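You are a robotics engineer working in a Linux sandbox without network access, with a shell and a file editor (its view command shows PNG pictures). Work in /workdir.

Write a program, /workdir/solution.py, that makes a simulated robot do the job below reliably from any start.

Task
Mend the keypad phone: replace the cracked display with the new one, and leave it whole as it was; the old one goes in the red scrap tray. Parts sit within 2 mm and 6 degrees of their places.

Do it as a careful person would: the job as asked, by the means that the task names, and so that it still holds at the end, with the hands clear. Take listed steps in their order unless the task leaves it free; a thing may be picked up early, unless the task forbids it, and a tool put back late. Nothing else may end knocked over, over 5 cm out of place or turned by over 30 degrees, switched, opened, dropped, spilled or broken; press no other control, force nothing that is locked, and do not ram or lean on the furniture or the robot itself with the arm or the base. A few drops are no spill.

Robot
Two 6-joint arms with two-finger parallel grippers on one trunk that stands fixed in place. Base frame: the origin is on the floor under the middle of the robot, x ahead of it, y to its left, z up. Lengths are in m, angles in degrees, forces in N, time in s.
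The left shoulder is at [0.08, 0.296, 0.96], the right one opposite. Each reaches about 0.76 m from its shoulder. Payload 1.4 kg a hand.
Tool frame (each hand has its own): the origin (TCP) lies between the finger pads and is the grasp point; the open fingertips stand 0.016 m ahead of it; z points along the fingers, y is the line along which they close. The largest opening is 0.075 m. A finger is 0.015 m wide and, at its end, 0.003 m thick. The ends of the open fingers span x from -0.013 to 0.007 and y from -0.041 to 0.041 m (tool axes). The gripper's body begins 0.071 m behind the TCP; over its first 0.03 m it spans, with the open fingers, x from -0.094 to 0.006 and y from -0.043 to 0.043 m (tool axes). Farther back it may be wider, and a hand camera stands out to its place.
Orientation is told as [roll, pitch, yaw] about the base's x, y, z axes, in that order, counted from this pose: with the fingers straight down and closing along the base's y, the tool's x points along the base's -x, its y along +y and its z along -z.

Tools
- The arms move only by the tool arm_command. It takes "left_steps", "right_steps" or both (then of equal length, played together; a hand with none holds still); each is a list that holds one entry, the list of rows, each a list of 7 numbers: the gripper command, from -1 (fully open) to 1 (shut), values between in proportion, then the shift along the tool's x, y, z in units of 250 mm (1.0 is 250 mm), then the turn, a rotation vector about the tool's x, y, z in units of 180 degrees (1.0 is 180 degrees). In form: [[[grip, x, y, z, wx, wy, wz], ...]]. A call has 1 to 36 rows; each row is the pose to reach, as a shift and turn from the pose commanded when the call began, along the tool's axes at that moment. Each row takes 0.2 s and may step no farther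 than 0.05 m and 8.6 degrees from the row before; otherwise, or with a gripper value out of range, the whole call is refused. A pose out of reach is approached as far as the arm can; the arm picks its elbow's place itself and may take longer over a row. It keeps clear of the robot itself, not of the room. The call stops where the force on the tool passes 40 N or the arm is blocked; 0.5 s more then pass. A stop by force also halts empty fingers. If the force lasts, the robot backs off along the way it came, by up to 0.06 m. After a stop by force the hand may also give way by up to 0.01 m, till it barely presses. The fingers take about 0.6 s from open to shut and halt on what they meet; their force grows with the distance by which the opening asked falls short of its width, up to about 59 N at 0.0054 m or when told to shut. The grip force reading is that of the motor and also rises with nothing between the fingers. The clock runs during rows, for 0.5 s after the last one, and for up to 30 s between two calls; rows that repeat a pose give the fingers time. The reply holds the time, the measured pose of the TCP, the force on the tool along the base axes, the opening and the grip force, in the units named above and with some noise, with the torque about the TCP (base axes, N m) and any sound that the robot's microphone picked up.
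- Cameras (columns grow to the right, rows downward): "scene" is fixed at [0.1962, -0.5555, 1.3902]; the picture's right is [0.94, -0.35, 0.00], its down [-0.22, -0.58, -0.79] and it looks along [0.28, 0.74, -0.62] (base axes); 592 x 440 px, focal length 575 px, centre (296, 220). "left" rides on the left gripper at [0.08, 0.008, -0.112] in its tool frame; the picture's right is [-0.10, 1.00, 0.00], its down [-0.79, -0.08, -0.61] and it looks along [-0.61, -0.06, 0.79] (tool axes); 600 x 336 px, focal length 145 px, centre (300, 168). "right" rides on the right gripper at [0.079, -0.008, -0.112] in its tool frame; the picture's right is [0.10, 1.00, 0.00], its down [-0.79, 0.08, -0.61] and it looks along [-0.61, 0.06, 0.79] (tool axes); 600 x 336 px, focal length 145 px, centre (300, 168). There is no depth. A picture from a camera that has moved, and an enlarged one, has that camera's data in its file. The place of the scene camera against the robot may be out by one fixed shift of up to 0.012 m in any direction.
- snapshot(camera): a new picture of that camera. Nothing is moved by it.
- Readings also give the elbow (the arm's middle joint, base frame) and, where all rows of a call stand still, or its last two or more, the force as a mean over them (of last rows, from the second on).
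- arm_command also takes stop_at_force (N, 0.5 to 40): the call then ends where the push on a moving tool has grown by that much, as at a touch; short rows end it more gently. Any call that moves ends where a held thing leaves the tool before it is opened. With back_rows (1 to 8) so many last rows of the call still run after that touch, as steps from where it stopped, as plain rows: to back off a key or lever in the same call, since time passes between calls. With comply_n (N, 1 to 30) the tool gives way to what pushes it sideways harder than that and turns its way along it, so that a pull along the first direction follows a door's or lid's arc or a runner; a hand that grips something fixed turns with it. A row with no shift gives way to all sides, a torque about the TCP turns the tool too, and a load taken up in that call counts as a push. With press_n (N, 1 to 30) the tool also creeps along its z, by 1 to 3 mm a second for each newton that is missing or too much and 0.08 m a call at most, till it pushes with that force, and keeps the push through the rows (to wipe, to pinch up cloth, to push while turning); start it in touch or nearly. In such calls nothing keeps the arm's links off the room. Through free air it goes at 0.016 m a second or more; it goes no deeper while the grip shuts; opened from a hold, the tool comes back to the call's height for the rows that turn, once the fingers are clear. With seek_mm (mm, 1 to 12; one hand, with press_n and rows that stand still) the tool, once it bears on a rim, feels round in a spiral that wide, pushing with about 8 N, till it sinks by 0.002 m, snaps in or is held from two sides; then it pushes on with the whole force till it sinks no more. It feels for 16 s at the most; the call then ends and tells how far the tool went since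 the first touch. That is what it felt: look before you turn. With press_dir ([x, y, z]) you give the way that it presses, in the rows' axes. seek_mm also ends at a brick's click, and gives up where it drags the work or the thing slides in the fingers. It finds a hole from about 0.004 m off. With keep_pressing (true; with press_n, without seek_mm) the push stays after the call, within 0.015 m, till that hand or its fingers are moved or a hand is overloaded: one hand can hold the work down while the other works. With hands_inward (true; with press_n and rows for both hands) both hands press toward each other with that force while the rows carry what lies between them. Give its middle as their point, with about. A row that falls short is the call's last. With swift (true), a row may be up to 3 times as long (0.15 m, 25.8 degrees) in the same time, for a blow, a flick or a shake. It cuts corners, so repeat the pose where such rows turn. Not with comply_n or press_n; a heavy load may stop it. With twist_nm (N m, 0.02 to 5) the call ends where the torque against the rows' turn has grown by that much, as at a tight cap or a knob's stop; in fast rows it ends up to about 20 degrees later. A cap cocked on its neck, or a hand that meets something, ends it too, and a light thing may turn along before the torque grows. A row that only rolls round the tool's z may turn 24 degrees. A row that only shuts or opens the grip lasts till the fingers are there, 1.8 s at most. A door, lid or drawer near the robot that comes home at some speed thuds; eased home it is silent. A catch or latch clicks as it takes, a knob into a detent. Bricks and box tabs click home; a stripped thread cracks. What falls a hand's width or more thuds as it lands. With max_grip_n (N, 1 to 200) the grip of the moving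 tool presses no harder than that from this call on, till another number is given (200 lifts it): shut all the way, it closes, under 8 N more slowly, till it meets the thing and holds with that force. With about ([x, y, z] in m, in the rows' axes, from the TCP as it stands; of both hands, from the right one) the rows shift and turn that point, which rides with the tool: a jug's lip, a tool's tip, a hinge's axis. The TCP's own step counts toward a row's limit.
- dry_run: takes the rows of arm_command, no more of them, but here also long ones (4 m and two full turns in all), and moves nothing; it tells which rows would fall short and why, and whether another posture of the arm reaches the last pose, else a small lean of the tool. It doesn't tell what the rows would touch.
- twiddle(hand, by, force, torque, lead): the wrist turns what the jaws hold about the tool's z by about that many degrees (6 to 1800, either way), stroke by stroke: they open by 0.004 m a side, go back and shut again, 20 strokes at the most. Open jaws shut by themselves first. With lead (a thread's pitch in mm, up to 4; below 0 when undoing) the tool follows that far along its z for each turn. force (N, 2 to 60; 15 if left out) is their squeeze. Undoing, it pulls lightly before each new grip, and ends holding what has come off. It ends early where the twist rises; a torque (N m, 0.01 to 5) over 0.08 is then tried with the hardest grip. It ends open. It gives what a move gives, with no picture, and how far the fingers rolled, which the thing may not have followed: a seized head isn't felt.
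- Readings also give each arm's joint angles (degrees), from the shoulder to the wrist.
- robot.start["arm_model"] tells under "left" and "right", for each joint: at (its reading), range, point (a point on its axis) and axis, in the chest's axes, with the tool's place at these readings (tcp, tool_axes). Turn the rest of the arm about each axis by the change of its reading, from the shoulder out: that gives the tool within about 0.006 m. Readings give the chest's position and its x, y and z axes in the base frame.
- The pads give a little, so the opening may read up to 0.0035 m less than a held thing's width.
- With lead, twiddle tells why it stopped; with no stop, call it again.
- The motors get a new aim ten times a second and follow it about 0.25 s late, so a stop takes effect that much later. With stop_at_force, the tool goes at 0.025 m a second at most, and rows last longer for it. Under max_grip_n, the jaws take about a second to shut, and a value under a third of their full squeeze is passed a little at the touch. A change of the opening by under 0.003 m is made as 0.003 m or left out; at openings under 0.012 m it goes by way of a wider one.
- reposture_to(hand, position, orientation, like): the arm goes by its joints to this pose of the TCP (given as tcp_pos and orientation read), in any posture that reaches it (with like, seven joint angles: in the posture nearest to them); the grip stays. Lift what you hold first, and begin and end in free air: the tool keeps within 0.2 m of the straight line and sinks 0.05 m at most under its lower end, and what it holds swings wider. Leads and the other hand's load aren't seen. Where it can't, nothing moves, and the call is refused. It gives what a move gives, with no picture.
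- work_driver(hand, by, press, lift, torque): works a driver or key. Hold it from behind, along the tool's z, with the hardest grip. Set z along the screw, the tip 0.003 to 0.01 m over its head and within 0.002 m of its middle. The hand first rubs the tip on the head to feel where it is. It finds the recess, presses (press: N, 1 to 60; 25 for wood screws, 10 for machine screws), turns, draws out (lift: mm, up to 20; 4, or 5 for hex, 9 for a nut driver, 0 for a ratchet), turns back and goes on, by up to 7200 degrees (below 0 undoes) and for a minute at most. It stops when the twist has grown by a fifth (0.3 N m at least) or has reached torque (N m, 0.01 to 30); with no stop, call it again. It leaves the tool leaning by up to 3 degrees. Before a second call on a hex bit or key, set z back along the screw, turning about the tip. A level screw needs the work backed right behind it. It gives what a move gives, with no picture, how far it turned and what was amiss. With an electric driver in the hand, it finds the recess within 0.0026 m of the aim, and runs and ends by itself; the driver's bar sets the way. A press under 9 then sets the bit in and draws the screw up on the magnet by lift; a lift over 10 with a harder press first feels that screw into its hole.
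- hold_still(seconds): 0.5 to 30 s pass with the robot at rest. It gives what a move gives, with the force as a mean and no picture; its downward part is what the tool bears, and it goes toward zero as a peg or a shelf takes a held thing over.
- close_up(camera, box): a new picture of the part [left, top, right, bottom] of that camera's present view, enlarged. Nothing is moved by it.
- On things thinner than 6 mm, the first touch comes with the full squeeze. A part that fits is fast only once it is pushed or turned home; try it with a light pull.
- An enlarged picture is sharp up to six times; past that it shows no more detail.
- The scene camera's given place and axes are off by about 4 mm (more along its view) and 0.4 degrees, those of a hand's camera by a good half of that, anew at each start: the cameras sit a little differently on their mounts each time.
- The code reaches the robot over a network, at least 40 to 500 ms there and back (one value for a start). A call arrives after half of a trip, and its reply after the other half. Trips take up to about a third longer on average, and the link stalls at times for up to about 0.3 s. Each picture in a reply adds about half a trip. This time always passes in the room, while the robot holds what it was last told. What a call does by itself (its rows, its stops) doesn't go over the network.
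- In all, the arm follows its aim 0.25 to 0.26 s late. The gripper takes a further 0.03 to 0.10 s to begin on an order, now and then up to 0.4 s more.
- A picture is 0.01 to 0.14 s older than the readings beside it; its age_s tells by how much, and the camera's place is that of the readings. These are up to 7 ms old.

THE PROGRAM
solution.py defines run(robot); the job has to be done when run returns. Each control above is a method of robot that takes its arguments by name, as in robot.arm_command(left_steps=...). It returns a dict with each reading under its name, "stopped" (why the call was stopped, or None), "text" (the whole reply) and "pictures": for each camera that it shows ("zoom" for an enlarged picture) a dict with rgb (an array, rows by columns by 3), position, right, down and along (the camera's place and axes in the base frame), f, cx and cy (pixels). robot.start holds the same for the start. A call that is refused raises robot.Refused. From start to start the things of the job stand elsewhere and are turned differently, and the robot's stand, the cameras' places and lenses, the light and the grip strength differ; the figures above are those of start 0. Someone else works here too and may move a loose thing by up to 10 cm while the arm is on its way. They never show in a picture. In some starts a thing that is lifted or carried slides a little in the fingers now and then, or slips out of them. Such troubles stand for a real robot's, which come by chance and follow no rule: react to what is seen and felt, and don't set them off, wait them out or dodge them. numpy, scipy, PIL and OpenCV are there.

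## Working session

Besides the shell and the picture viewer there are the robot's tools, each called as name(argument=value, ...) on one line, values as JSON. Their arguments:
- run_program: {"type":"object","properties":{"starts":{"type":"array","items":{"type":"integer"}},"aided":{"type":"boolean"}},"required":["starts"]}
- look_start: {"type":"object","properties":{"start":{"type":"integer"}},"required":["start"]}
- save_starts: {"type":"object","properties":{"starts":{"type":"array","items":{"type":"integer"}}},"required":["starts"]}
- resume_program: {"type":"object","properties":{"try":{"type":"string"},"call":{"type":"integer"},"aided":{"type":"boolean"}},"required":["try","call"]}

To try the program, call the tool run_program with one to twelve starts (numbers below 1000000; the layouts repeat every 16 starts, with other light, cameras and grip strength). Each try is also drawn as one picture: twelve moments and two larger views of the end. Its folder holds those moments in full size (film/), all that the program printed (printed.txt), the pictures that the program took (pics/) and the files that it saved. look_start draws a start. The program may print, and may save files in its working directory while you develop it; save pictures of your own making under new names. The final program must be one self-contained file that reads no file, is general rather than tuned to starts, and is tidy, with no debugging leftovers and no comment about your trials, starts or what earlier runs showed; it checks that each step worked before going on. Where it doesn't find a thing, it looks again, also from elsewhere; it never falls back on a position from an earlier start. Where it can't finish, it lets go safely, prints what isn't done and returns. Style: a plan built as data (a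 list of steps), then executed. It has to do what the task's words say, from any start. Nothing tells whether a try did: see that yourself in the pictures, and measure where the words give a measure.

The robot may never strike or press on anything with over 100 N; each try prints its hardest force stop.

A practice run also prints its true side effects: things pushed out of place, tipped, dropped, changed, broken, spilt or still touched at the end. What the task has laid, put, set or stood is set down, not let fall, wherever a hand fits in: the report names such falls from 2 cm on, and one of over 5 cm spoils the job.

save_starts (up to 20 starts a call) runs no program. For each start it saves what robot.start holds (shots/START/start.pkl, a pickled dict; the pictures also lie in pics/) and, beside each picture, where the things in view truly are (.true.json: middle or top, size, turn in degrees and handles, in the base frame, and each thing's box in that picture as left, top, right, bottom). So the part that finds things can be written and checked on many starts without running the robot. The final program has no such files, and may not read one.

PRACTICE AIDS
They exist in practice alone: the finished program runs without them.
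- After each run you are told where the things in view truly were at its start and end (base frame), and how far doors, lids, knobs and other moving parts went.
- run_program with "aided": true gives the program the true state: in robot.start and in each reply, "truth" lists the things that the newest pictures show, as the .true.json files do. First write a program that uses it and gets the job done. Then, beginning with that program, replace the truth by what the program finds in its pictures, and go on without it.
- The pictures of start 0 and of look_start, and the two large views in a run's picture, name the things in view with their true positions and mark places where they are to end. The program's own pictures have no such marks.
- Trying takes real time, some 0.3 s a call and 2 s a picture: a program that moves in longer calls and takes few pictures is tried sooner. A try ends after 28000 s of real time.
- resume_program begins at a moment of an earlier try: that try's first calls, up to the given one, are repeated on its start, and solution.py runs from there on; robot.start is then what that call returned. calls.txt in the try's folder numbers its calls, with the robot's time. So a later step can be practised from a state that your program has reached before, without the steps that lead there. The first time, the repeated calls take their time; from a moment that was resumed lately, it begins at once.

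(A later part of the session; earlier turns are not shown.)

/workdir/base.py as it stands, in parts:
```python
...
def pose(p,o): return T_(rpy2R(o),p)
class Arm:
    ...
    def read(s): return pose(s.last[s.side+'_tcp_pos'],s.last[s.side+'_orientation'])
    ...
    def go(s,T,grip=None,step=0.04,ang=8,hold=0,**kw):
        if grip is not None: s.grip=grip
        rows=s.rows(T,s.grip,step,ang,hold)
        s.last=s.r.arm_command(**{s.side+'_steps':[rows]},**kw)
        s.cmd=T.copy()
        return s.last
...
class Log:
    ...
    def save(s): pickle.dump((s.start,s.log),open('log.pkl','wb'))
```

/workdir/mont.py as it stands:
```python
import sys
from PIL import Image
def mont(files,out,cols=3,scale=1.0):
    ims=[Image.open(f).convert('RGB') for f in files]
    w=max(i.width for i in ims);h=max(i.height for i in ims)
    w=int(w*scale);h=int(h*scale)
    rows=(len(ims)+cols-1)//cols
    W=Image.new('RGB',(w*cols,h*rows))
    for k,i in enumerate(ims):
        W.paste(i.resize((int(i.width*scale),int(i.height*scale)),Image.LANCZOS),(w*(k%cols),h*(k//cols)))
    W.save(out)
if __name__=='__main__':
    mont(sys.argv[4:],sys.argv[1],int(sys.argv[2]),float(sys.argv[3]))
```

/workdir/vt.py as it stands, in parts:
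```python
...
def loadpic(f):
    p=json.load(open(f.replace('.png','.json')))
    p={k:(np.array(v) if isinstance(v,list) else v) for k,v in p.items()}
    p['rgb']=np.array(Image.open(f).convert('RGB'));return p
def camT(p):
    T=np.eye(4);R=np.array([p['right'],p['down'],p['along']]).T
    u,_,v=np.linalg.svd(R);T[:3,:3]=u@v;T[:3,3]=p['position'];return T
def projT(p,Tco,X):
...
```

View /workdir/m.png

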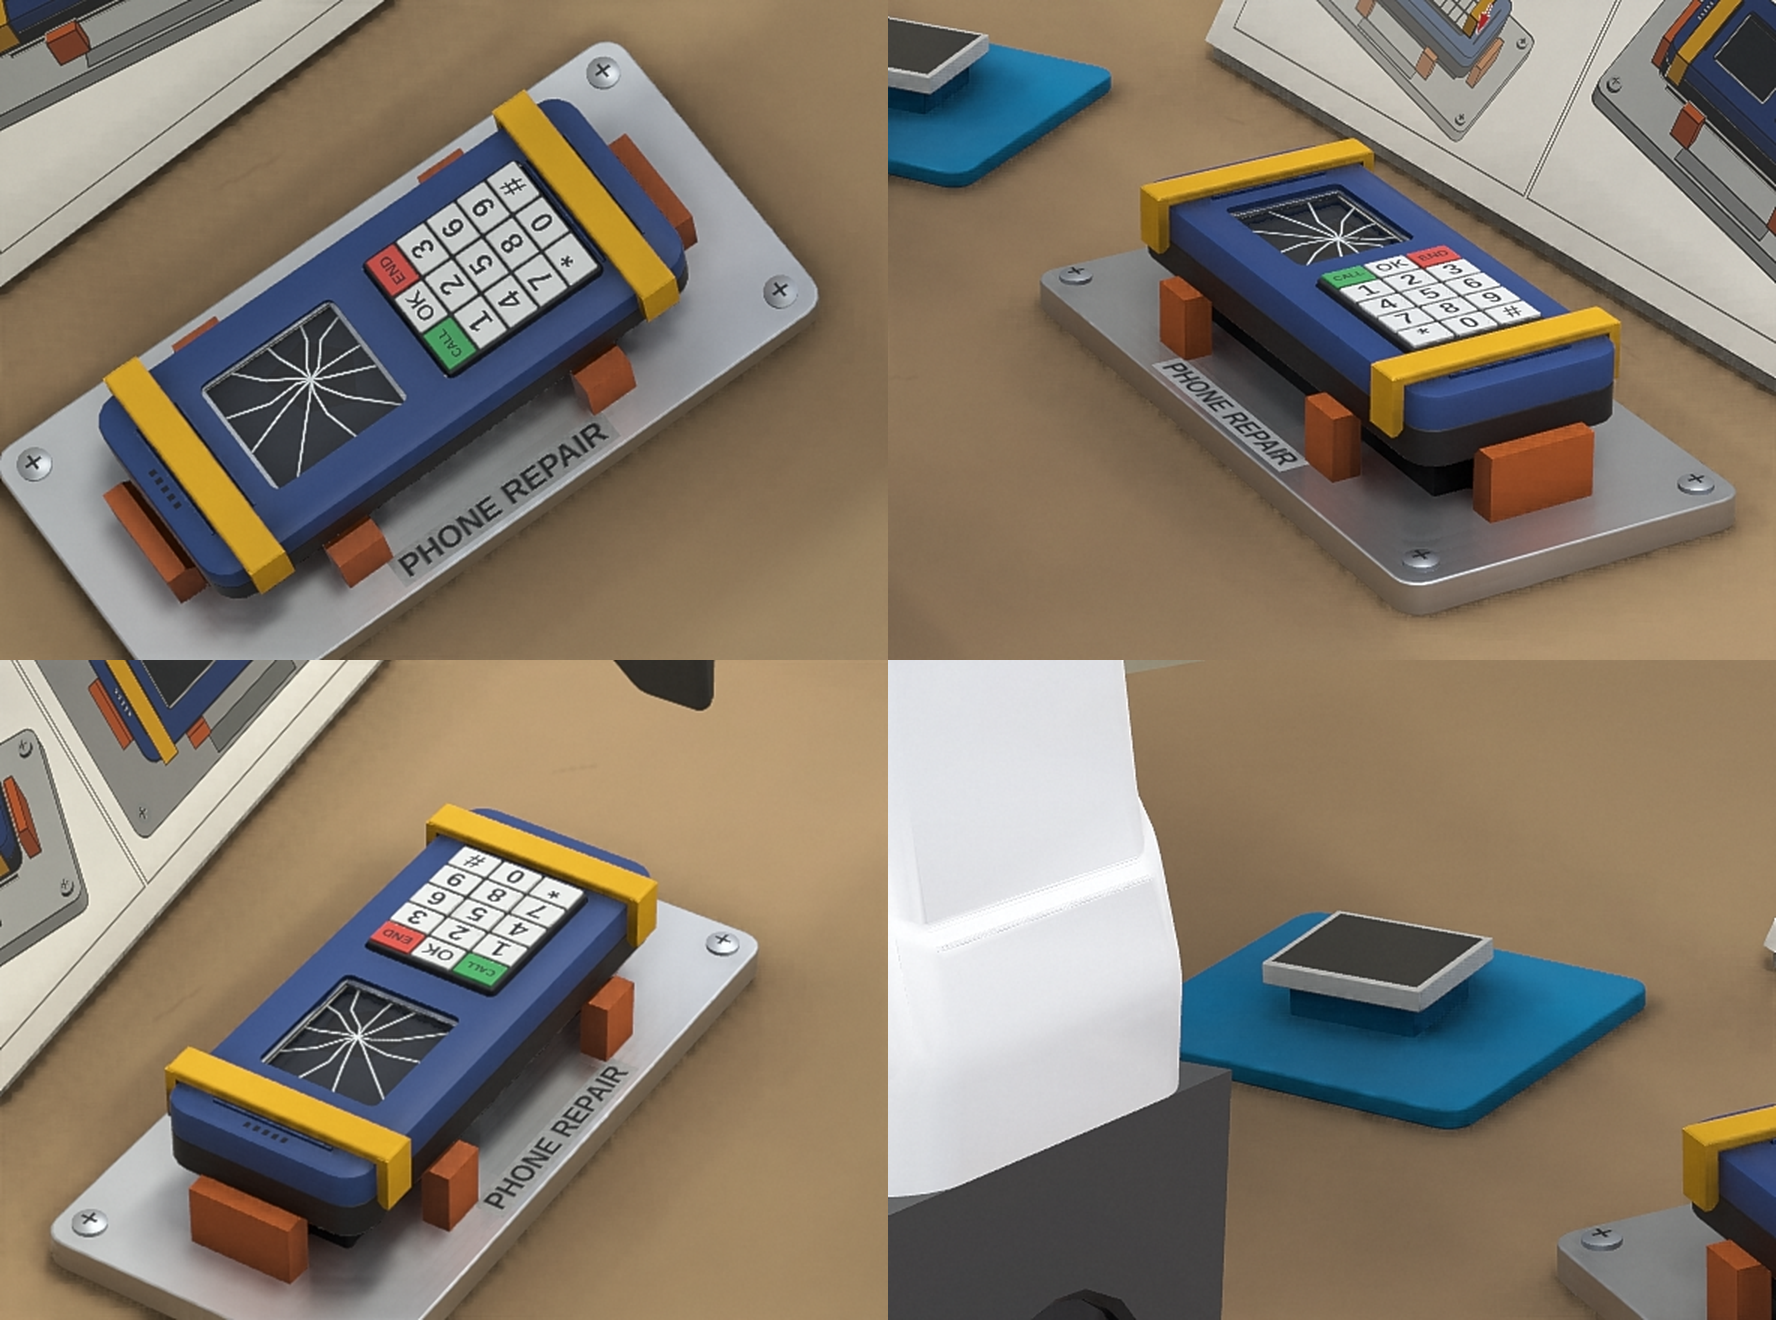

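View /workdir/m2.png

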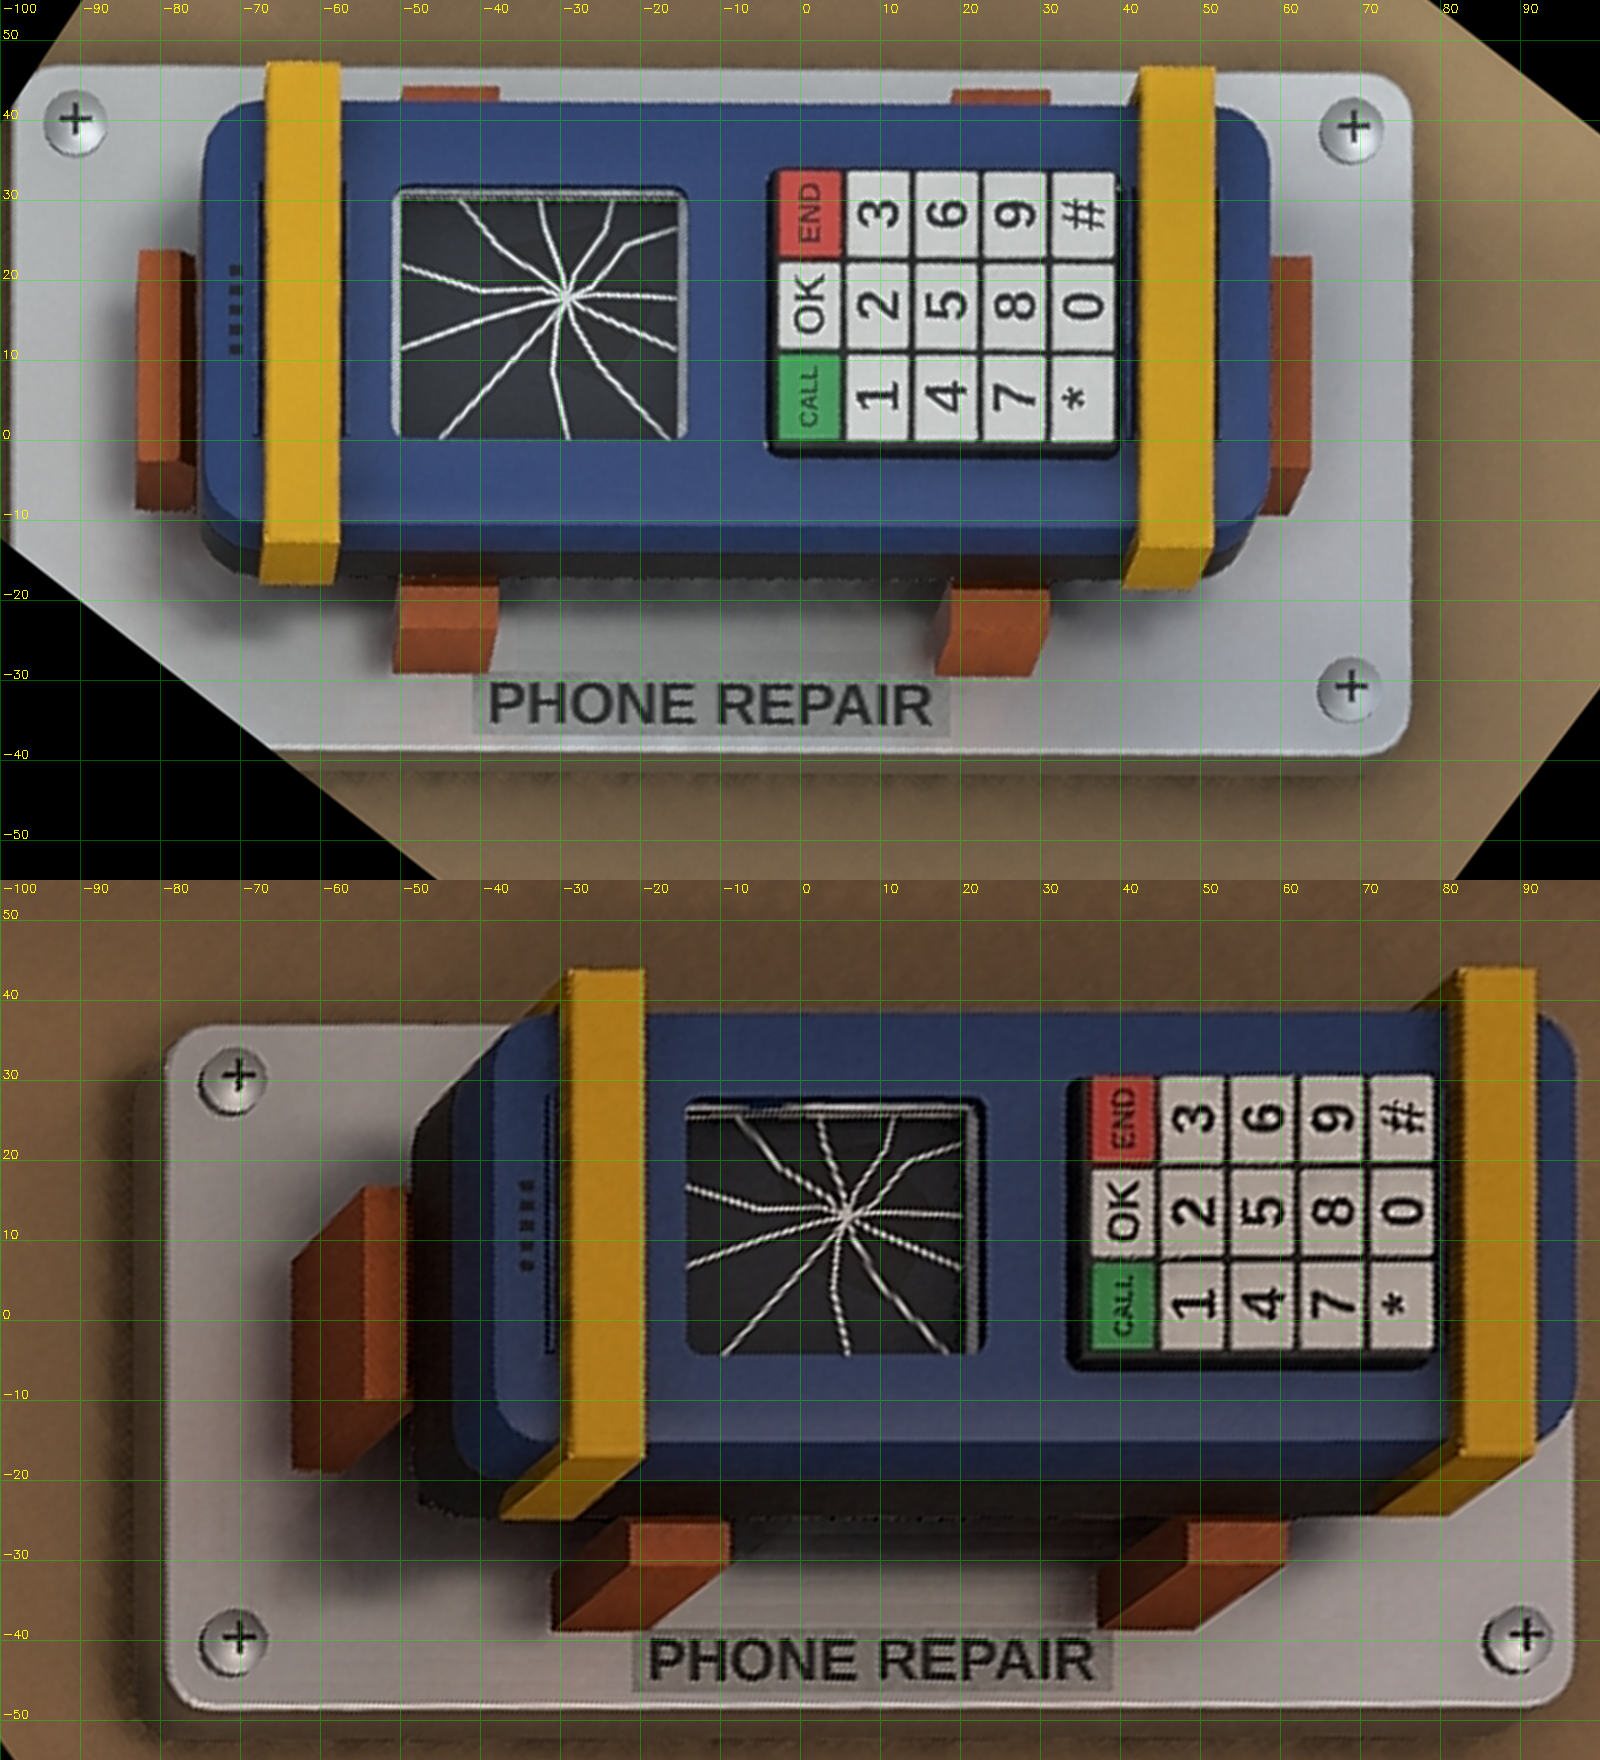

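```bash
cd /workdir; cat > vis.py <<'EOF'
import numpy as np, cv2
from scipy.spatial import ConvexHull
from scipy.spatial.transform import Rotation as Rot
from scipy.ndimage import gaussian_filter1d

COLOURS = dict(table=(165,135,100), plate=(180,185,200), plate_side=(115,105,100), orange=(170,80,45), orange_side=(125,55,30),
    black=(35,35,38), blue=(55,75,135), blue_side=(40,55,105), yellow=(205,160,40), yellow_side=(160,120,25),
    white=(215,215,220), white_side=(165,165,165), red=(190,60,55), red_side=(140,35,30), green=(70,160,90), glass=(55,55,60),
    steel=(160,162,168), steel_side=(110,110,112), board=(45,100,75), teal=(10,135,180), teal_side=(10,95,130), finger=(50,50,52), label=(140,143,150),
    unknown=(0,0,0))
NAMES=list(COLOURS)
PALETTE=np.array([COLOURS[n] for n in NAMES],float)
FEATURE=np.array([[.3,.3,.3],[.9,-.9,0],[.55,.55,-1.1]])

def frame(pos=(0,0,0),turn=(0,0,0)):
    T=np.eye(4);T[:3,:3]=Rot.from_rotvec(turn,degrees=True).as_matrix();T[:3,3]=pos;return T
def inv(T): return np.linalg.inv(T)
def apply(T,X): return X@T[:3,:3].T+T[:3,3]
def twist(T): return np.r_[T[:3,3],Rot.from_matrix(T[:3,:3]).as_rotvec(degrees=True)]

class Solid:
    """An upright prism with rounded corners."""
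    def __init__(s,x0,x1,y0,y1,z0,z1,colour,r=0.,side=None,edges='tbv'):
        if np.isscalar(r): r=[r]*4
        ring=[]
        for k,(x,y,sx,sy) in enumerate([(x1,y1,-1,-1),(x0,y1,1,-1),(x0,y0,1,1),(x1,y0,-1,1)]):
            for a in (np.radians(90*k+np.linspace(0,90,5)) if r[k] else [0]):
                ring.append([x+sx*r[k]+r[k]*np.cos(a),y+sy*r[k]+r[k]*np.sin(a)])
        ring=np.array(ring);nxt=np.roll(ring,-1,0);d=nxt-ring
        n=np.c_[d[:,1],-d[:,0],np.zeros(len(d))]/(np.linalg.norm(d,axis=1)[:,None]+1e-12)
        s.planes=np.vstack([[0,0,1,-z1],[0,0,-1,z0],np.c_[n,-(n[:,:2]*ring).sum(1)]])
        lift=lambda p,z:np.c_[p,np.full(len(p),z)]
        kinds=dict(t=(lift(ring,z1),lift(nxt,z1)),b=(lift(ring,z0),lift(nxt,z0)),v=(lift(ring,z0),lift(ring,z1)))
        s.edges=np.concatenate([np.stack(kinds[k],1) for k in edges]) if edges else np.zeros((0,2,3))
        side=side or (colour+'_side' if colour+'_side' in COLOURS else colour)
        s.paint=np.array([NAMES.index(colour)]+[NAMES.index(side)]*(len(s.planes)-1))
        s.corners=np.vstack([lift(ring,z0),lift(ring,z1)])
class Hull:
    def __init__(s,pts,colour):
        s.corners=np.array(pts,float);s.planes=np.unique(ConvexHull(s.corners).equations.round(6),axis=0)
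        s.paint=np.full(len(s.planes),NAMES.index(colour));s.edges=np.zeros((0,2,3))

def cast(scene,rays):
    """scene: list of (solids, pose in camera). Gives depth and paint for each ray (z=1)."""
    depth=np.full(len(rays),np.inf);paint=np.full(len(rays),NAMES.index('unknown'))
    for solids,T in scene:
        o=inv(T)[:3,3];d=rays@T[:3,:3]
        for s in solids:
            c=apply(T,s.corners)
            if c[:,2].min()>1:
                q=c[:,:2]/c[:,2:];idx=np.nonzero(((rays[:,:2]>=q.min(0))&(rays[:,:2]<=q.max(0))).all(1))[0]
                if not len(idx): continue
            else: idx=np.arange(len(rays))
            den=d[idx]@s.planes[:,:3].T;den[den==0]=1e-12
            t=-(s.planes[:,:3]@o+s.planes[:,3])/den
            tin=np.where(den<0,t,-np.inf);face=tin.argmax(1);tin=tin.max(1)
            hit=(tin<=np.where(den>0,t,np.inf).min(1))&(tin>0)&(tin<depth[idx])
            depth[idx[hit]]=tin[hit];paint[idx[hit]]=s.paint[face[hit]]
    return depth,paint

class Picture:
    def __init__(s,p):
        s.rgb=p['rgb'];s.f=p['f'];s.c=np.array([p['cx'],p['cy']])-.5
        s.pose=np.eye(4);s.pose[:3,:3]=Rot.from_matrix(np.array([p['right'],p['down'],p['along']]).T).as_matrix();s.pose[:3,3]=np.array(p['position'])*1000
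        im=s.rgb.astype(np.float32);s.size=np.array(im.shape[1::-1])
        s.feat=cv2.GaussianBlur(im,(0,0),.7)@FEATURE.T.astype(np.float32)
    def project(s,X): return s.c+s.f*X[...,:2]/X[...,2:]
    def rays(s,uv): return np.c_[(uv-s.c)/s.f,np.ones(len(uv))]
    def inside(s,uv,m=3): return ((uv>m)&(uv<s.size-1-m)).all(-1)
    def sample(s,im,uv):
        uv=uv.astype(np.float32);return cv2.remap(im,uv[...,0],uv[...,1],cv2.INTER_LINEAR,borderMode=cv2.BORDER_REPLICATE)

def edge_points(pic,solids,T,others,gap=5,width=2.):
    """Visible points on colour borders: place, direction, expected contrast"""
    E=np.concatenate([s.edges for s in solids])
    C=apply(T,E);C[...,2]=np.maximum(C[...,2],20)
    L=np.linalg.norm(np.diff(pic.project(C),axis=1)[:,0],axis=1)
    count=np.minimum(np.round(L/gap).astype(int),150)
    k=np.repeat(np.arange(len(E)),count);t=np.concatenate([(np.arange(n)+.5)/n for n in count if n]+[[]])
    X=E[k,0]+(E[k,1]-E[k,0])*t[:,None];D=E[k,1]-E[k,0];D/=np.linalg.norm(D,axis=1)[:,None]
    uv,n=normals(pic,T,X,D);z=apply(T,X)[:,2]
    ok=pic.inside(uv)&(z>20);X,D,uv,n,z,k,t=X[ok],D[ok],uv[ok],n[ok],z[ok],k[ok],t[ok]
    offs=np.array([-width,-.05,.05,width])
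    depth,paint=cast([(solids,T)]+others,pic.rays((uv[None]+offs[:,None,None]*n).reshape(-1,2)))
    depth=depth.reshape(4,-1);paint=paint.reshape(4,-1)
    a,b=PALETTE[paint[0]],PALETTE[paint[3]]
    want=(b-a)@FEATURE.T
    ok=(np.minimum(depth[1],depth[2])>z-.4)&(paint[0]==paint[1])&(paint[2]==paint[3])&(np.linalg.norm(want,axis=1)>25)
    ok&=(paint!=NAMES.index('unknown')).all(0)
    return dict(X=X[ok],D=D[ok],want=want[ok],k=k[ok],t=t[ok],paint=paint[1:3,ok].T)
def normals(pic,T,X,D):
    uv=pic.project(apply(T,X));d=pic.project(apply(T,X+.01*D))-uv
    return uv,np.c_[-d[:,1],d[:,0]]/(np.linalg.norm(d,axis=1)[:,None]+1e-12)
def match(pic,uv,n,want,reach):
    """Offset along each normal to the best step of the expected kind, and its strength"""
    t=np.arange(-reach-1,reach+1.01,.5)
    tang=np.c_[n[:,1],-n[:,0]]
    P=uv[:,None]+t[None,:,None]*n[:,None]
    prof=sum(pic.sample(pic.feat,P+k*tang[:,None]) for k in(-1.5,0,1.5))/3
    g=prof[:,2:]-prof[:,:-2];t=t[1:-1]
    size=np.linalg.norm(want,axis=1)
    r=np.einsum('ntc,nc->nt',g,want/size[:,None])
    cos=r/(np.linalg.norm(g,axis=2)+1e-6)
    peak=np.zeros_like(r,bool);peak[:,1:-1]=(r[:,1:-1]>=r[:,:-2])&(r[:,1:-1]>r[:,2:])
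    good=np.where(peak&(cos>.6),np.minimum(r/(size[:,None]*.2),1+.1*r/(size[:,None]*.2)),0)
    i=np.clip((good*np.exp(-.5*(t/reach)**2)).argmax(1),1,len(t)-2);j=np.arange(len(i))
    a,b,c=r[j,i-1],r[j,i],r[j,i+1]
    off=t[i]+.25*np.clip((a-c)/np.minimum(a-2*b+c,-1e-6),-1,1)
    w=np.clip(good[j,i],0,1);w[(w<.15)|(b<2)]=0
    return off,w
def jacobian(pic,T,X,n):
    """pixels along n per mm and degree of a move in the thing's own frame"""
    C=apply(T,X);g=np.c_[n,-(n*C[:,:2]).sum(1)/C[:,2]]*(pic.f/C[:,2:])@T[:3,:3]
    return np.c_[g,np.cross(X,g)*np.pi/180]
def fit(pic,solids,T,others=(),sigma=(20,20,20,10,10,10),reaches=(12,8,5,3,2,2),prior=None):
    prior=T if prior is None else prior
    W=np.diag(1/np.array(sigma,float)**2)
    for reach in reaches:
        e=edge_points(pic,solids,T,[(s,T if P is None else P) for s,P in others])
        if len(e['X'])<10: return T,0,None,e
        uv,n=normals(pic,T,e['X'],e['D']);off,w=match(pic,uv,n,e['want'],reach)
        goal=uv+off[:,None]*n
        for _ in range(4):
            r=((goal-pic.project(apply(T,e['X'])))*n).sum(1);J=jacobian(pic,T,e['X'],n)
            ww=w/(1+(r/(reach/3))**2)**2/4
            H=J.T@(J*ww[:,None])+W
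            x=np.linalg.solve(H,J.T@(ww*r)+W@twist(inv(T)@prior))
            T=T@frame(x[:3],x[3:])
    e.update(goal=goal,n=n,w=w,r=r)
    return T,np.mean((w>0)&(np.abs(r)<1.2)),H,e
def draw(pic,T,e,s=2):
    im=cv2.resize(pic.rgb,None,fx=s,fy=s,interpolation=cv2.INTER_CUBIC)
    uv=pic.project(apply(T,e['X']))
    for i,p in enumerate(uv):
        ok='w' not in e or (e['w'][i]>0 and abs(e['r'][i])<1.2)
        cv2.circle(im,tuple(np.round(((p+.5)*s-.5)*8).astype(int)),8,(0,255,0) if ok else (255,0,255),-1,cv2.LINE_AA,3)
    return im
def render(pic,scene):
    u,v=np.meshgrid(np.arange(pic.size[0]),np.arange(pic.size[1]))
    d,p=cast(scene,pic.rays(np.c_[u.ravel(),v.ravel()].astype(float)))
    return PALETTE[p].reshape(*u.shape,3).astype(np.uint8)
EOF
cat > mod.py <<'EOF'
from vis import *
P0=dict(px=88,py=43,pz=8,pr=6,sx0=28,sx1=40,sy0=26.5,sy1=33,sz=24,ex0=65.5,ex1=72,ey=13,
 bx=65,by=26,bz0=20,bz1=29,br=8,cz=38,wx0=-42,wx1=-6,wy=15.5,gx=53,gw=4.5,gy=29,gyi=26.4,gz0=26,gz1=40,gzb=38,
 kx0=4.3,kx1=45.7,ky=16.6,kz=39.7,kl=.4,ksx0=3.5,ksx1=46.5,ksy=17.2,scx=80,scy=35,scz=9)
def build(p):
    g=type('G',(),p)
    M={}
    M['table']=[Solid(-600,600,-600,600,-5,0,'table',edges='')]
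    J=[Solid(-g.px,g.px,-g.py,g.py,0,g.pz,'plate',g.pr,edges='t')]
    for a in(-1,1):
        for b in(-1,1):
            J.append(Solid(*sorted([a*g.sx0,a*g.sx1]),*sorted([b*g.sy0,b*g.sy1]),g.pz,g.sz,'orange'))
        J.append(Solid(*sorted([a*g.ex0,a*g.ex1]),-g.ey,g.ey,g.pz,g.sz,'orange'))
    J.append(Solid(-55,55,-16,16,g.pz,g.bz0,'unknown',edges=''))
    J.append(Solid(-g.bx,g.bx,-g.by,g.by,g.bz0,g.bz1,'black',g.br))
    M['jig']=J
    z0,z1=g.bz1,g.cz
    M['cover']=[Solid(-g.bx,g.wx0,-g.by,g.by,z0,z1,'blue',[0,g.br,g.br,0]),Solid(g.wx1,g.bx,-g.by,g.by,z0,z1,'blue',[g.br,0,0,g.br]),
        Solid(g.wx0,g.wx1,g.wy,g.by,z0,z1,'blue'),Solid(g.wx0,g.wx1,-g.by,-g.wy,z0,z1,'blue'),Solid(g.wx0,g.wx1,-g.wy,g.wy,z0,z1-2,'glass',edges='')]
    M['guard']=[]
    for a in(-1,1):
        x0,x1=a*g.gx-g.gw,a*g.gx+g.gw
        M['guard']+=[Solid(x0,x1,-g.gy,g.gy,g.gzb,g.gz1,'yellow'),Solid(x0,x1,g.gyi,g.gy,g.gz0,g.gzb,'yellow'),Solid(x0,x1,-g.gy,-g.gyi,g.gz0,g.gzb,'yellow')]
    K=[Solid(g.ksx0,g.ksx1,-g.ksy,g.ksy,31,g.kz-.02,'black')]
    xs=np.linspace(g.kx0-g.kl,g.kx1+g.kl,6);ys=np.linspace(-g.ky-g.kl,g.ky+g.kl,4)
    for i in range(5):
        for j in range(3):
            K.append(Solid(xs[i]+g.kl,xs[i+1]-g.kl,ys[j]+g.kl,ys[j+1]-g.kl,g.kz-.02,g.kz,{(0,0):'green',(0,2):'red'}.get((i,j),'white'),edges='t'))
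    M['keypad']=K
    return M
def whole(M): return M['jig']+M['cover']+M['guard']+M['keypad']
def coarse(pic,solids,T,others,span=20,step=1.5,yaws=(0,),blur=2):
    e=edge_points(pic,solids,T,[(s,T if P is None else P) for s,P in others],gap=9)
    f=cv2.GaussianBlur(pic.feat,(0,0),blur)
    G=np.dstack([cv2.Sobel(f,-1,1,0),cv2.Sobel(f,-1,0,1)])/8
    G=G/(np.linalg.norm(G,axis=2,keepdims=True)+4)
    best=(-1,None)
    g=np.arange(-span,span+.01,step);S=np.stack([*np.meshgrid(g,g),0*np.meshgrid(g,g)[0]],-1).reshape(-1,3)
    for y in yaws:
        Ty=T@frame(turn=(0,0,y));uv,n=normals(pic,Ty,e['X'],e['D']);w=e['want']/np.linalg.norm(e['want'],axis=1)[:,None]
        k=np.c_[n[:,:1]*w,n[:,1:]*w].astype(np.float32)
        uv=np.round(pic.project(apply(Ty,e['X'])[None]+(S@T[:3,:3].T)[:,None])).astype(int)
        ins=pic.inside(uv);uv[~ins]=0
        sc=(np.maximum(np.einsum('snc,nc->sn',G[uv[...,1],uv[...,0]],k),0)**2*ins).mean(1)
        i=sc.argmax()
        if sc[i]>best[0]: best=(sc[i],T@frame(S[i],(0,0,y)))
    return best
EOF
cat > t1.py <<'EOF'
from mod import *
from vt import loadpic
from PIL import Image
import glob,time,pickle
np.set_printoptions(suppress=True,linewidth=200,precision=2)
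M=build(P0);W=whole(M)
views=[('runs/005_start2/pics/001_zoom.png',(400,85)),('runs/005_start9/pics/001_zoom.png',(400,35)),('runs/005_start11/pics/001_zoom.png',(450,35)),('runs/002_start6/pics/010_zoom.png',(500,135))]
views+=[(f,(500,135)) for f in sorted(glob.glob('runs/004_start0/pics/*zoom.png'))]
out=[];res=[]
for f,xy in views:
    pic=Picture(loadpic(f));TP=frame((*xy,740),(0,0,-90));T0=inv(pic.pose)@TP
    t=time.time()
    sc,T=coarse(pic,W,T0,[(M['table'],None)],span=30,step=2,yaws=(-4,-2,0,2,4),blur=3);t1=time.time()-t
    T,q,H,e=fit(pic,W,T,[(M['table'],None)],sigma=(20,20,20,10,10,10) if pic.f<1000 else (20,20,10,.5,.5,.5),reaches=(12,12,8,8,5,3,2,2))
    print(f[-22:],round(sc,2),round(q,2),len(e['X']),twist(inv(TP)@pic.pose@T),round(t1,2),round(time.time()-t-t1,2))
    out.append(draw(pic,T,e));res.append((f,T))
pickle.dump(res,open('views.pkl','wb'))
for i,o in enumerate([out[k] for k in (0,1,-3,-5)]): Image.fromarray(o).save(f'/tmp/o{i}.png')
EOF
python3 t1.py; python3 mont.py m.png 2 .8 /tmp/o[0-3].png
```

```text
art2/pics/001_zoom.png 0.31 0.87 1055 [-10.53   5.74  -5.08  -0.11   0.27  -0.2 ] 0.28 0.24
art9/pics/001_zoom.png 0.37 0.82 771 [ 1.26  8.6   5.22  0.05  0.05 -0.33] 0.17 0.21
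rt11/pics/001_zoom.png 0.39 0.75 810 [-3.06  5.25 -7.67 -0.4   0.31 -0.11] 0.18 0.21
art6/pics/010_zoom.png 0.35 0.79 730 [ 9.12 -5.38 -0.45 -0.15 -0.11  0.11] 0.16 0.19
art0/pics/016_zoom.png 0.37 0.84 477 [-6.47 -2.38 -1.08 -2.22  0.42  2.15] 0.12 0.16
art0/pics/019_zoom.png 0.34 0.83 478 [-7.12 -2.11 -1.02 -2.12  0.45  2.26] 0.11 0.16
art0/pics/027_zoom.png 0.33 0.73 480 [-8.06 -1.87 -0.42 -1.84  0.57  2.39] 0.11 0.16
art0/pics/035_zoom.png 0.35 0.8 529 [-6.73 -1.35 -0.22 -1.71  0.45  2.31] 0.11 0.17
art0/pics/043_zoom.png 0.35 0.82 541 [-6.22 -1.57 -0.81 -1.85  0.35  2.25] 0.11 0.17
art0/pics/051_zoom.png 0.35 0.82 482 [-8.57 -1.93 -1.   -2.28  0.43  2.44] 0.11 0.16
art0/pics/059_zoom.png 0.35 0.82 541 [-8.72 -0.79 -0.89 -1.99  0.35  2.46] 0.1 0.16
art0/pics/067_zoom.png 0.36 0.86 546 [-5.79 -2.18 -1.18 -2.14  0.4   2.19] 0.12 0.17
art0/pics/075_zoom.png 0.4 0.82 473 [-6.15 -3.27 -0.93 -2.36  0.51  2.15] 0.1 0.15
art0/pics/083_zoom.png 0.35 0.83 482 [-8.66 -2.2  -0.64 -2.3   0.54  2.42] 0.11 0.16
art0/pics/091_zoom.png 0.35 0.83 472 [-8.87 -2.08 -0.51 -2.2   0.52  2.43] 0.11 0.16
art0/pics/099_zoom.png 0.34 0.82 479 [-8.48 -1.75 -0.71 -2.1   0.5   2.4 ] 0.11 0.16
art0/pics/107_zoom.png 0.35 0.83 500 [-8.31 -1.46 -0.98 -1.82  0.42  2.43] 0.12 0.16
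art0/pics/114_zoom.png 0.38 0.86 533 [-8.78 -2.2  -0.86 -2.22  0.44  2.46] 0.12 0.16
art0/pics/117_zoom.png 0.33 0.84 520 [-6.33 -3.63 -0.74 -1.86  0.59  2.25] 0.1 0.14
art0/pics/119_zoom.png 0.33 0.84 519 [-7.82 -3.48  0.04 -2.27  0.58  2.5 ] 0.1 0.14
art0/pics/121_zoom.png 0.39 0.79 598 [-7.99 -2.71 -0.58 -2.38  0.2   2.59] 0.13 0.17
art0/pics/124_zoom.png 0.33 0.64 565 [-6.6  -2.99 -0.68 -2.72  0.23  2.65] 0.12 0.16
art0/pics/126_zoom.png 0.37 0.81 639 [-5.38 -2.51 -1.75 -2.66 -0.12  2.61] 0.15 0.16
art0/pics/128_zoom.png 0.28 0.8 674 [-4.91 -1.36 -2.89 -2.56 -0.27  2.56] 0.16 0.17
art0/pics/131_zoom.png 0.3 0.83 578 [-3.29 -4.04 -5.45 -3.37 -0.6   2.03] 0.13 0.16
```

View /workdir/m.png

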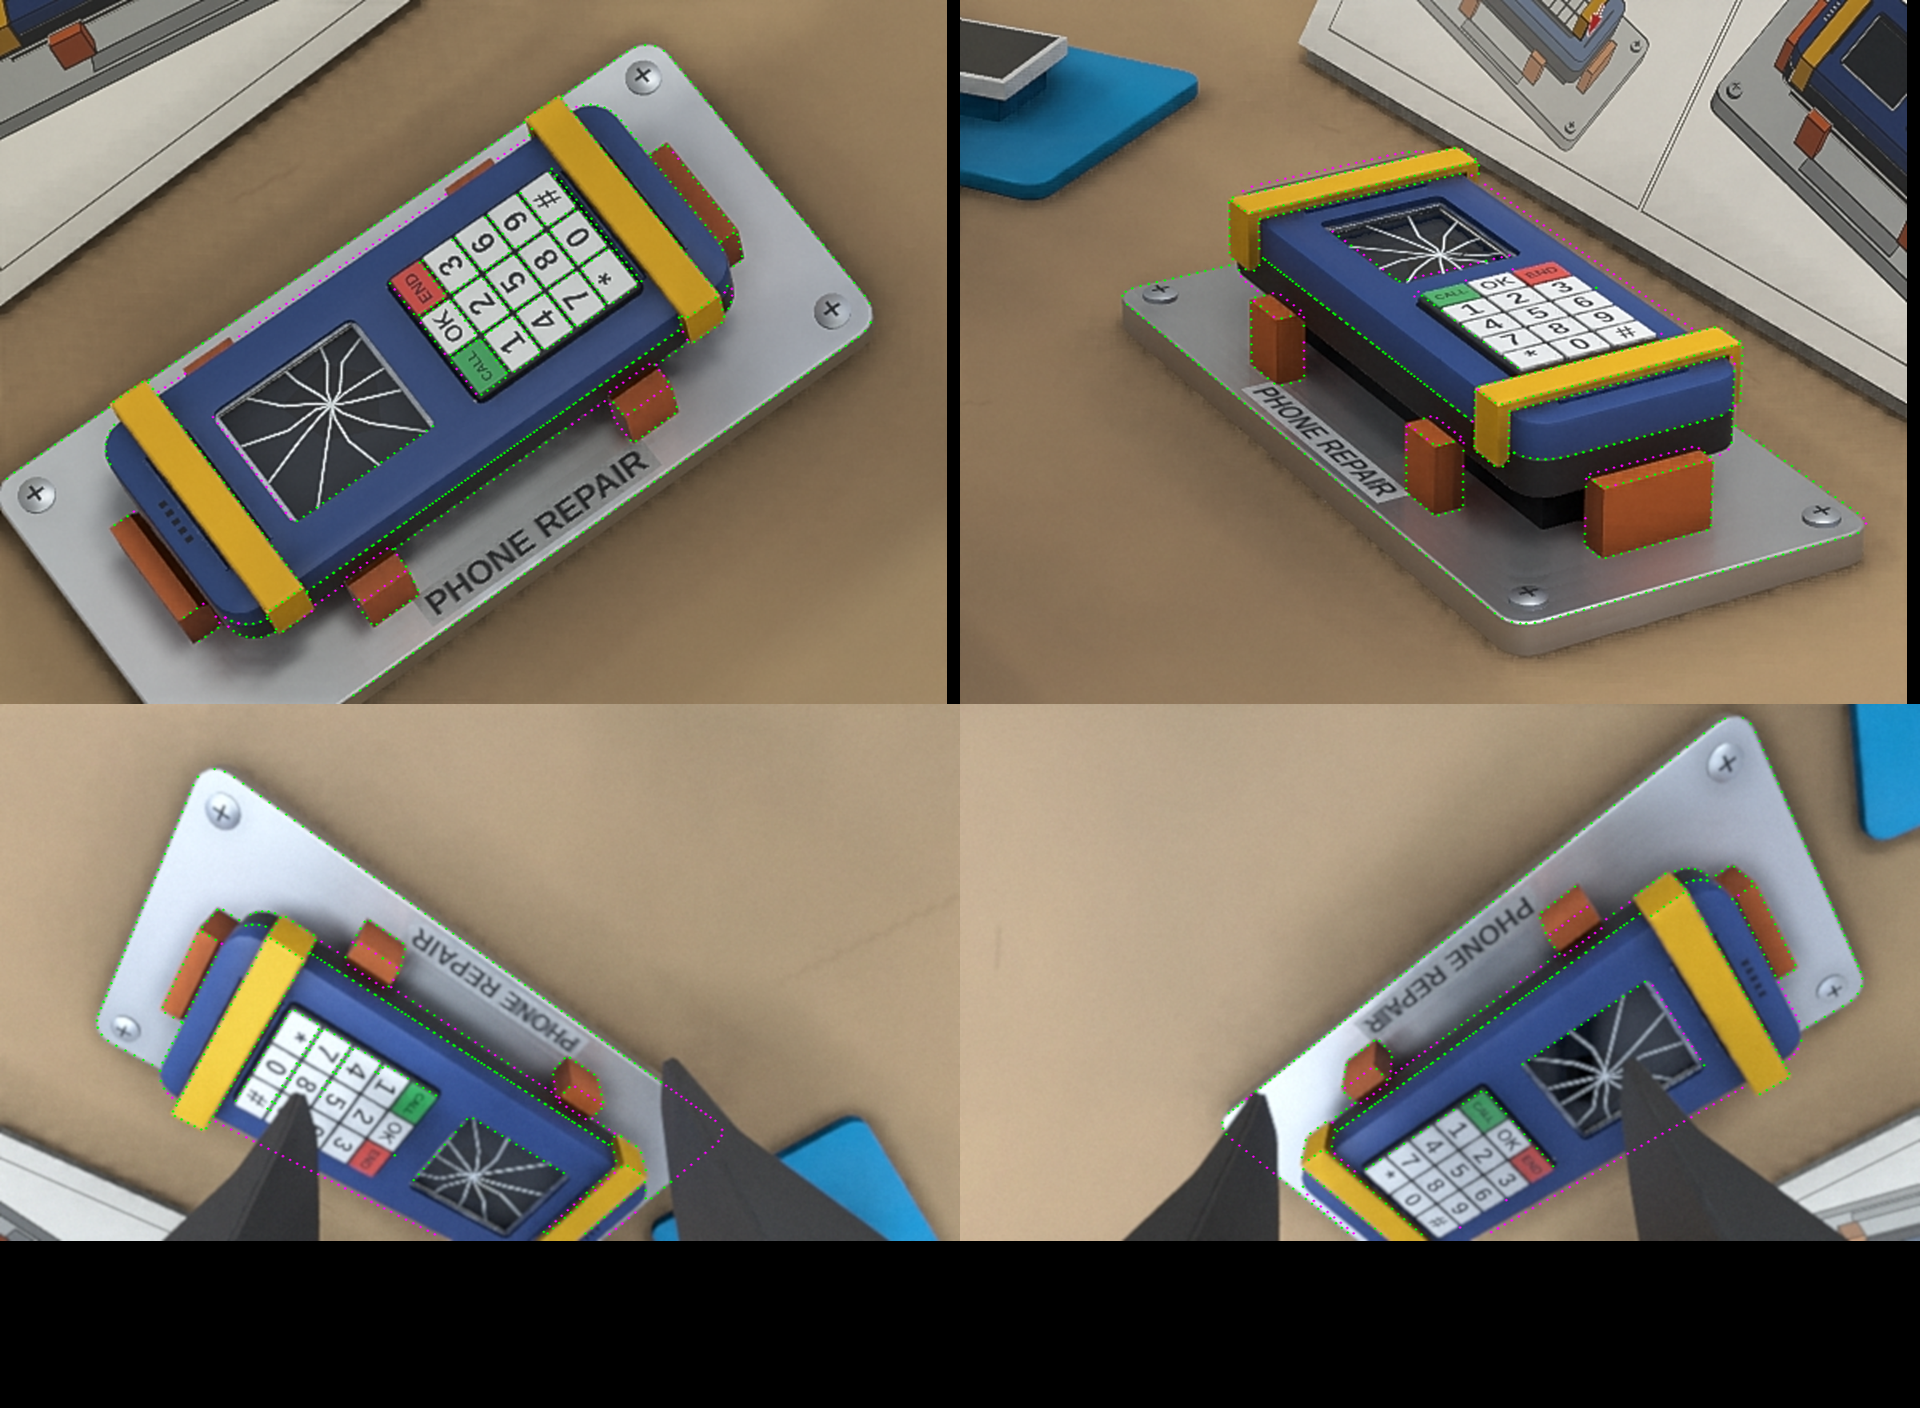

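```bash
cd /workdir; cat > ba.py <<'EOF'
from vis import *
def bundle(P,names,views,getsolids,others,iters=6,psig={},reaches=(6,5,4,3,3,2,2,2),verbose=True):
    """views: list of dict(pic,T,key,sigma)"""
    P=dict(P);Pin=dict(P)
    for reach in reaches[:iters]:
        n=len(names);Hs=np.diag([1/psig.get(k,2.)**2 for k in names]);bs=Hs@np.array([Pin[k]-P[k] for k in names]);keep=[];cache={};tot=[]
        for v in views:
            key=v['key']
            if key not in cache:
                S=getsolids(P,key);E=np.concatenate([s.edges for s in S])
                dE=[(np.concatenate([s.edges for s in getsolids({**P,k:P[k]+.01},key)])-E)/.01 for k in names]
                cache[key]=(S,np.array(dE))
            S,dE=cache[key];pic=v['pic'];sig=v.get('sigma',(20,20,20,10,10,10))
            T,q,H,e=fit(pic,S,v['T'],others(P,v),sigma=sig,reaches=(reach,),prior=v.get('prior'))
            v['T']=T;v['e']=e;v['q']=q
            if H is None: continue
            r=((e['goal']-pic.project(apply(T,e['X'])))*e['n']).sum(1);J=jacobian(pic,T,e['X'],e['n'])
            dX=dE[:,e['k'],0]*(1-e['t'])[None,:,None]+dE[:,e['k'],1]*e['t'][None,:,None]
            B=np.einsum('pnc,nc->np',dX,J[:,:3]);w=e['w']/(1+(r/(reach/2))**2)**2/4
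            W=np.diag(1/np.array(sig,float)**2)
            A=J.T@(J*w[:,None])+W;C=J.T@(B*w[:,None]);Ai=np.linalg.inv(A)
            ga=J.T@(w*r)+(W@twist(inv(T)@v['prior']) if v.get('prior') is not None else 0)
            Hs+=B.T@(B*w[:,None])-C.T@Ai@C;bs+=B.T@(w*r)-C.T@Ai@ga;keep.append((v,Ai,C,ga));tot.append((q,np.sqrt((w*r*r).sum()/w.sum())))
        x=np.linalg.solve(Hs,bs)
        for k,d in zip(names,x):P[k]+=d
        for v,Ai,C,ga in keep:
            y=Ai@(ga-C@x);v['T']=v['T']@frame(y[:3],y[3:])
        if verbose: print(reach,np.mean(tot,0).round(3))
    sd=np.sqrt(np.diag(np.linalg.inv(Hs)))
    print(', '.join(f'{k}={P[k]:.2f}({s:.2f})' for k,s in zip(names,sd)))
    return P
EOF
cat > t2.py <<'EOF'
from mod import *
from ba import *
from vt import loadpic
from PIL import Image
import pickle
res=pickle.load(open('views.pkl','rb'))
views=[dict(pic=Picture(loadpic(f)),T=T,key=0,f=f) for f,T in res[:5]+res[-9:]]
names=[k for k in P0 if k[:2]!='sc']
tab=build(P0)['table']
P=bundle(P0,names,views,lambda P,k:whole(build(P)),lambda P,v:[(tab,None)],iters=8,psig=dict(px=.01,gz1=.01))
for i,k in enumerate((0,1,-3,-5)): Image.fromarray(draw(views[k]['pic'],views[k]['T'],views[k]['e'])).save(f'/tmp/o{i}.png')
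EOF
python3 t2.py; python3 mont.py m.png 2 .8 /tmp/o[0-3].png
```

```text
6 [0.821 0.644]
5 [0.916 0.336]
4 [0.921 0.298]
3 [0.921 0.273]
3 [0.92  0.268]
2 [0.919 0.238]
2 [0.919 0.236]
2 [0.917 0.236]
px=88.00(0.01), py=43.01(0.05), pz=7.93(0.08), pr=6.13(0.31), sx0=28.07(0.10), sx1=40.00(0.10), sy0=27.74(0.23), sy1=33.24(0.06), sz=23.66(0.10), ex0=67.07(0.17), ex1=72.36(0.07), ey=12.96(0.10), bx=64.88(0.08), by=25.87(0.05), bz0=20.81(0.20), bz1=29.03(0.09), br=6.82(0.20), cz=36.76(0.10), wx0=-41.30(0.15), wx1=-6.76(0.21), wy=14.94(0.10), gx=53.06(0.05), gw=4.48(0.03), gy=28.93(0.06), gyi=26.16(0.21), gz0=26.29(0.22), gz1=40.00(0.01), gzb=38.11(0.11), kx0=4.62(0.06), kx1=45.44(0.07), ky=16.35(0.04), kz=39.82(0.08), kl=0.50(0.02), ksx0=4.61(0.30), ksx1=46.49(0.22), ksy=17.42(0.08)
```

```bash
cd /workdir; cat base.py > solution.py; cat >> solution.py <<'EOF'
def proj(p,X):
    d=np.asarray(X)-p['position'];z=d@p['along']
    return np.array([p['cx']+p['f']*(d@p['right'])/z,p['cy']+p['f']*(d@p['down'])/z]),z
def run(robot):
    robot=Log(robot)
    L=Arm(robot,'left');Rr=Arm(robot,'right')
    p=robot.start['pictures']['scene']
    Rr.go(pose([0.35,-0.15,0.86],[0,0,0]))
    def sc():
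        uv,z=proj(p,L.read()[:3,3]+[0.005,0,0.015]);w=50;h=37
        robot.close_up(camera='scene',box=[int(uv[0]-w),int(uv[1]-h),int(uv[0]+w),int(uv[1]+h)])
    L.go(pose([0.36,0.33,0.85],[0,0,-90]))
    for g in(-1,-0.5,0,0.5,1):
        r=L.go(L.cmd,grip=g,hold=4);print(g,r['left_grip_width'],r['left_grip_force'])
        robot.close_up(camera='left',box=[250,140,350,196])
        robot.close_up(camera='left',box=[200,110,400,222])
        r=Rr.go(Rr.cmd,grip=g,hold=4);print(g,r['right_grip_width'],r['right_grip_force'])
        robot.close_up(camera='right',box=[250,140,350,196])
    for o in ([0,0,-90],[0,0,0],[-40,0,0],[0,0,40],[0,30,-60]):
        L.go(pose([0.38,0.25,0.88],o),grip=-0.2,hold=3);sc()
    robot.save()
EOF
```

```text
(no output)
```

run_program(starts=[11], aided=true)

```text
start 11: the program ran to its end; ended at 40 s after 37 calls; force stops 0; side effects: none; picture: runs/006_start11/film.png
truly, at the start (base frame, m): new display middle [0.344, 0.187, 0.755], turned -89.0 degrees; keypad middle [0.45, 0.01, 0.775], turned -90.0 degrees; keypad phone body middle [0.45, 0.035, 0.766], turned -90.0 degrees; steel retainer middle [0.45, 0.055, 0.772], turned -90.0 degrees; blue front cover middle [0.45, 0.035, 0.774], turned -90.0 degrees; yellow guard middle [0.45, 0.088, 0.773], turned -90.0 degrees; yellow guard middle [0.45, -0.018, 0.773], turned -90.0 degrees; cracked display middle [0.45, 0.059, 0.771], turned -90.0 degrees; red scrap tray inside top [0.47, -0.265, 0.744], turned -90.0 degrees; display rest board middle [0.344, 0.187, 0.746], turned -93.0 degrees; red scrap tray middle [0.47, -0.265, 0.751], turned -90.0 degrees; phone repair leaflet middle [0.628, 0.09, 0.873], turned -84.0 degrees
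truly, at the end (base frame, m): new display middle [0.344, 0.187, 0.755], turned -89.0 degrees; keypad middle [0.45, 0.01, 0.775], turned -90.0 degrees; keypad phone body middle [0.45, 0.035, 0.766], turned -90.0 degrees; steel retainer middle [0.45, 0.055, 0.772], turned -90.0 degrees; blue front cover middle [0.45, 0.035, 0.774], turned -90.0 degrees; yellow guard middle [0.45, 0.088, 0.773], turned -90.0 degrees; yellow guard middle [0.45, -0.018, 0.773], turned -90.0 degrees; cracked display middle [0.45, 0.059, 0.771], turned -90.0 degrees; red scrap tray inside top [0.47, -0.265, 0.744], turned -90.0 degrees; display rest board middle [0.344, 0.187, 0.746], turned -93.0 degrees; red scrap tray middle [0.47, -0.265, 0.751], turned -90.0 degrees; phone repair leaflet middle [0.628, 0.09, 0.873], turned -84.0 degrees; aluminium plunger middle [0.346, -0.591, 0.781], turned -90.0 degrees
-1 0.0749 0.1
-1 0.0749 0.1
-0.5 0.0561 0.1
-0.5 0.0561 0.1
0 0.038 0.1
0 0.038 0.0
0.5 0.0191 0.0
0.5 0.0191 0.1
1 0.0 43.4
1 0.0 42.4
```

```bash
cd /workdir; F=($(ls runs/006_start11/pics/*zoom.png)); echo ${F[@]}; python3 mont.py m.png 3 1 ${F[0]} ${F[1]} ${F[2]} ${F[6]} ${F[7]} ${F[8]} ${F[15]} ${F[16]} ${F[17]} ${F[18]} ${F[19]} ${F[12]}
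```

```text
runs/006_start11/pics/005_zoom.png runs/006_start11/pics/006_zoom.png runs/006_start11/pics/008_zoom.png runs/006_start11/pics/010_zoom.png runs/006_start11/pics/011_zoom.png runs/006_start11/pics/014_zoom.png runs/006_start11/pics/016_zoom.png runs/006_start11/pics/017_zoom.png runs/006_start11/pics/019_zoom.png runs/006_start11/pics/022_zoom.png runs/006_start11/pics/023_zoom.png runs/006_start11/pics/025_zoom.png runs/006_start11/pics/027_zoom.png runs/006_start11/pics/028_zoom.png runs/006_start11/pics/031_zoom.png runs/006_start11/pics/033_zoom.png runs/006_start11/pics/036_zoom.png runs/006_start11/pics/038_zoom.png runs/006_start11/pics/041_zoom.png runs/006_start11/pics/043_zoom.png
```

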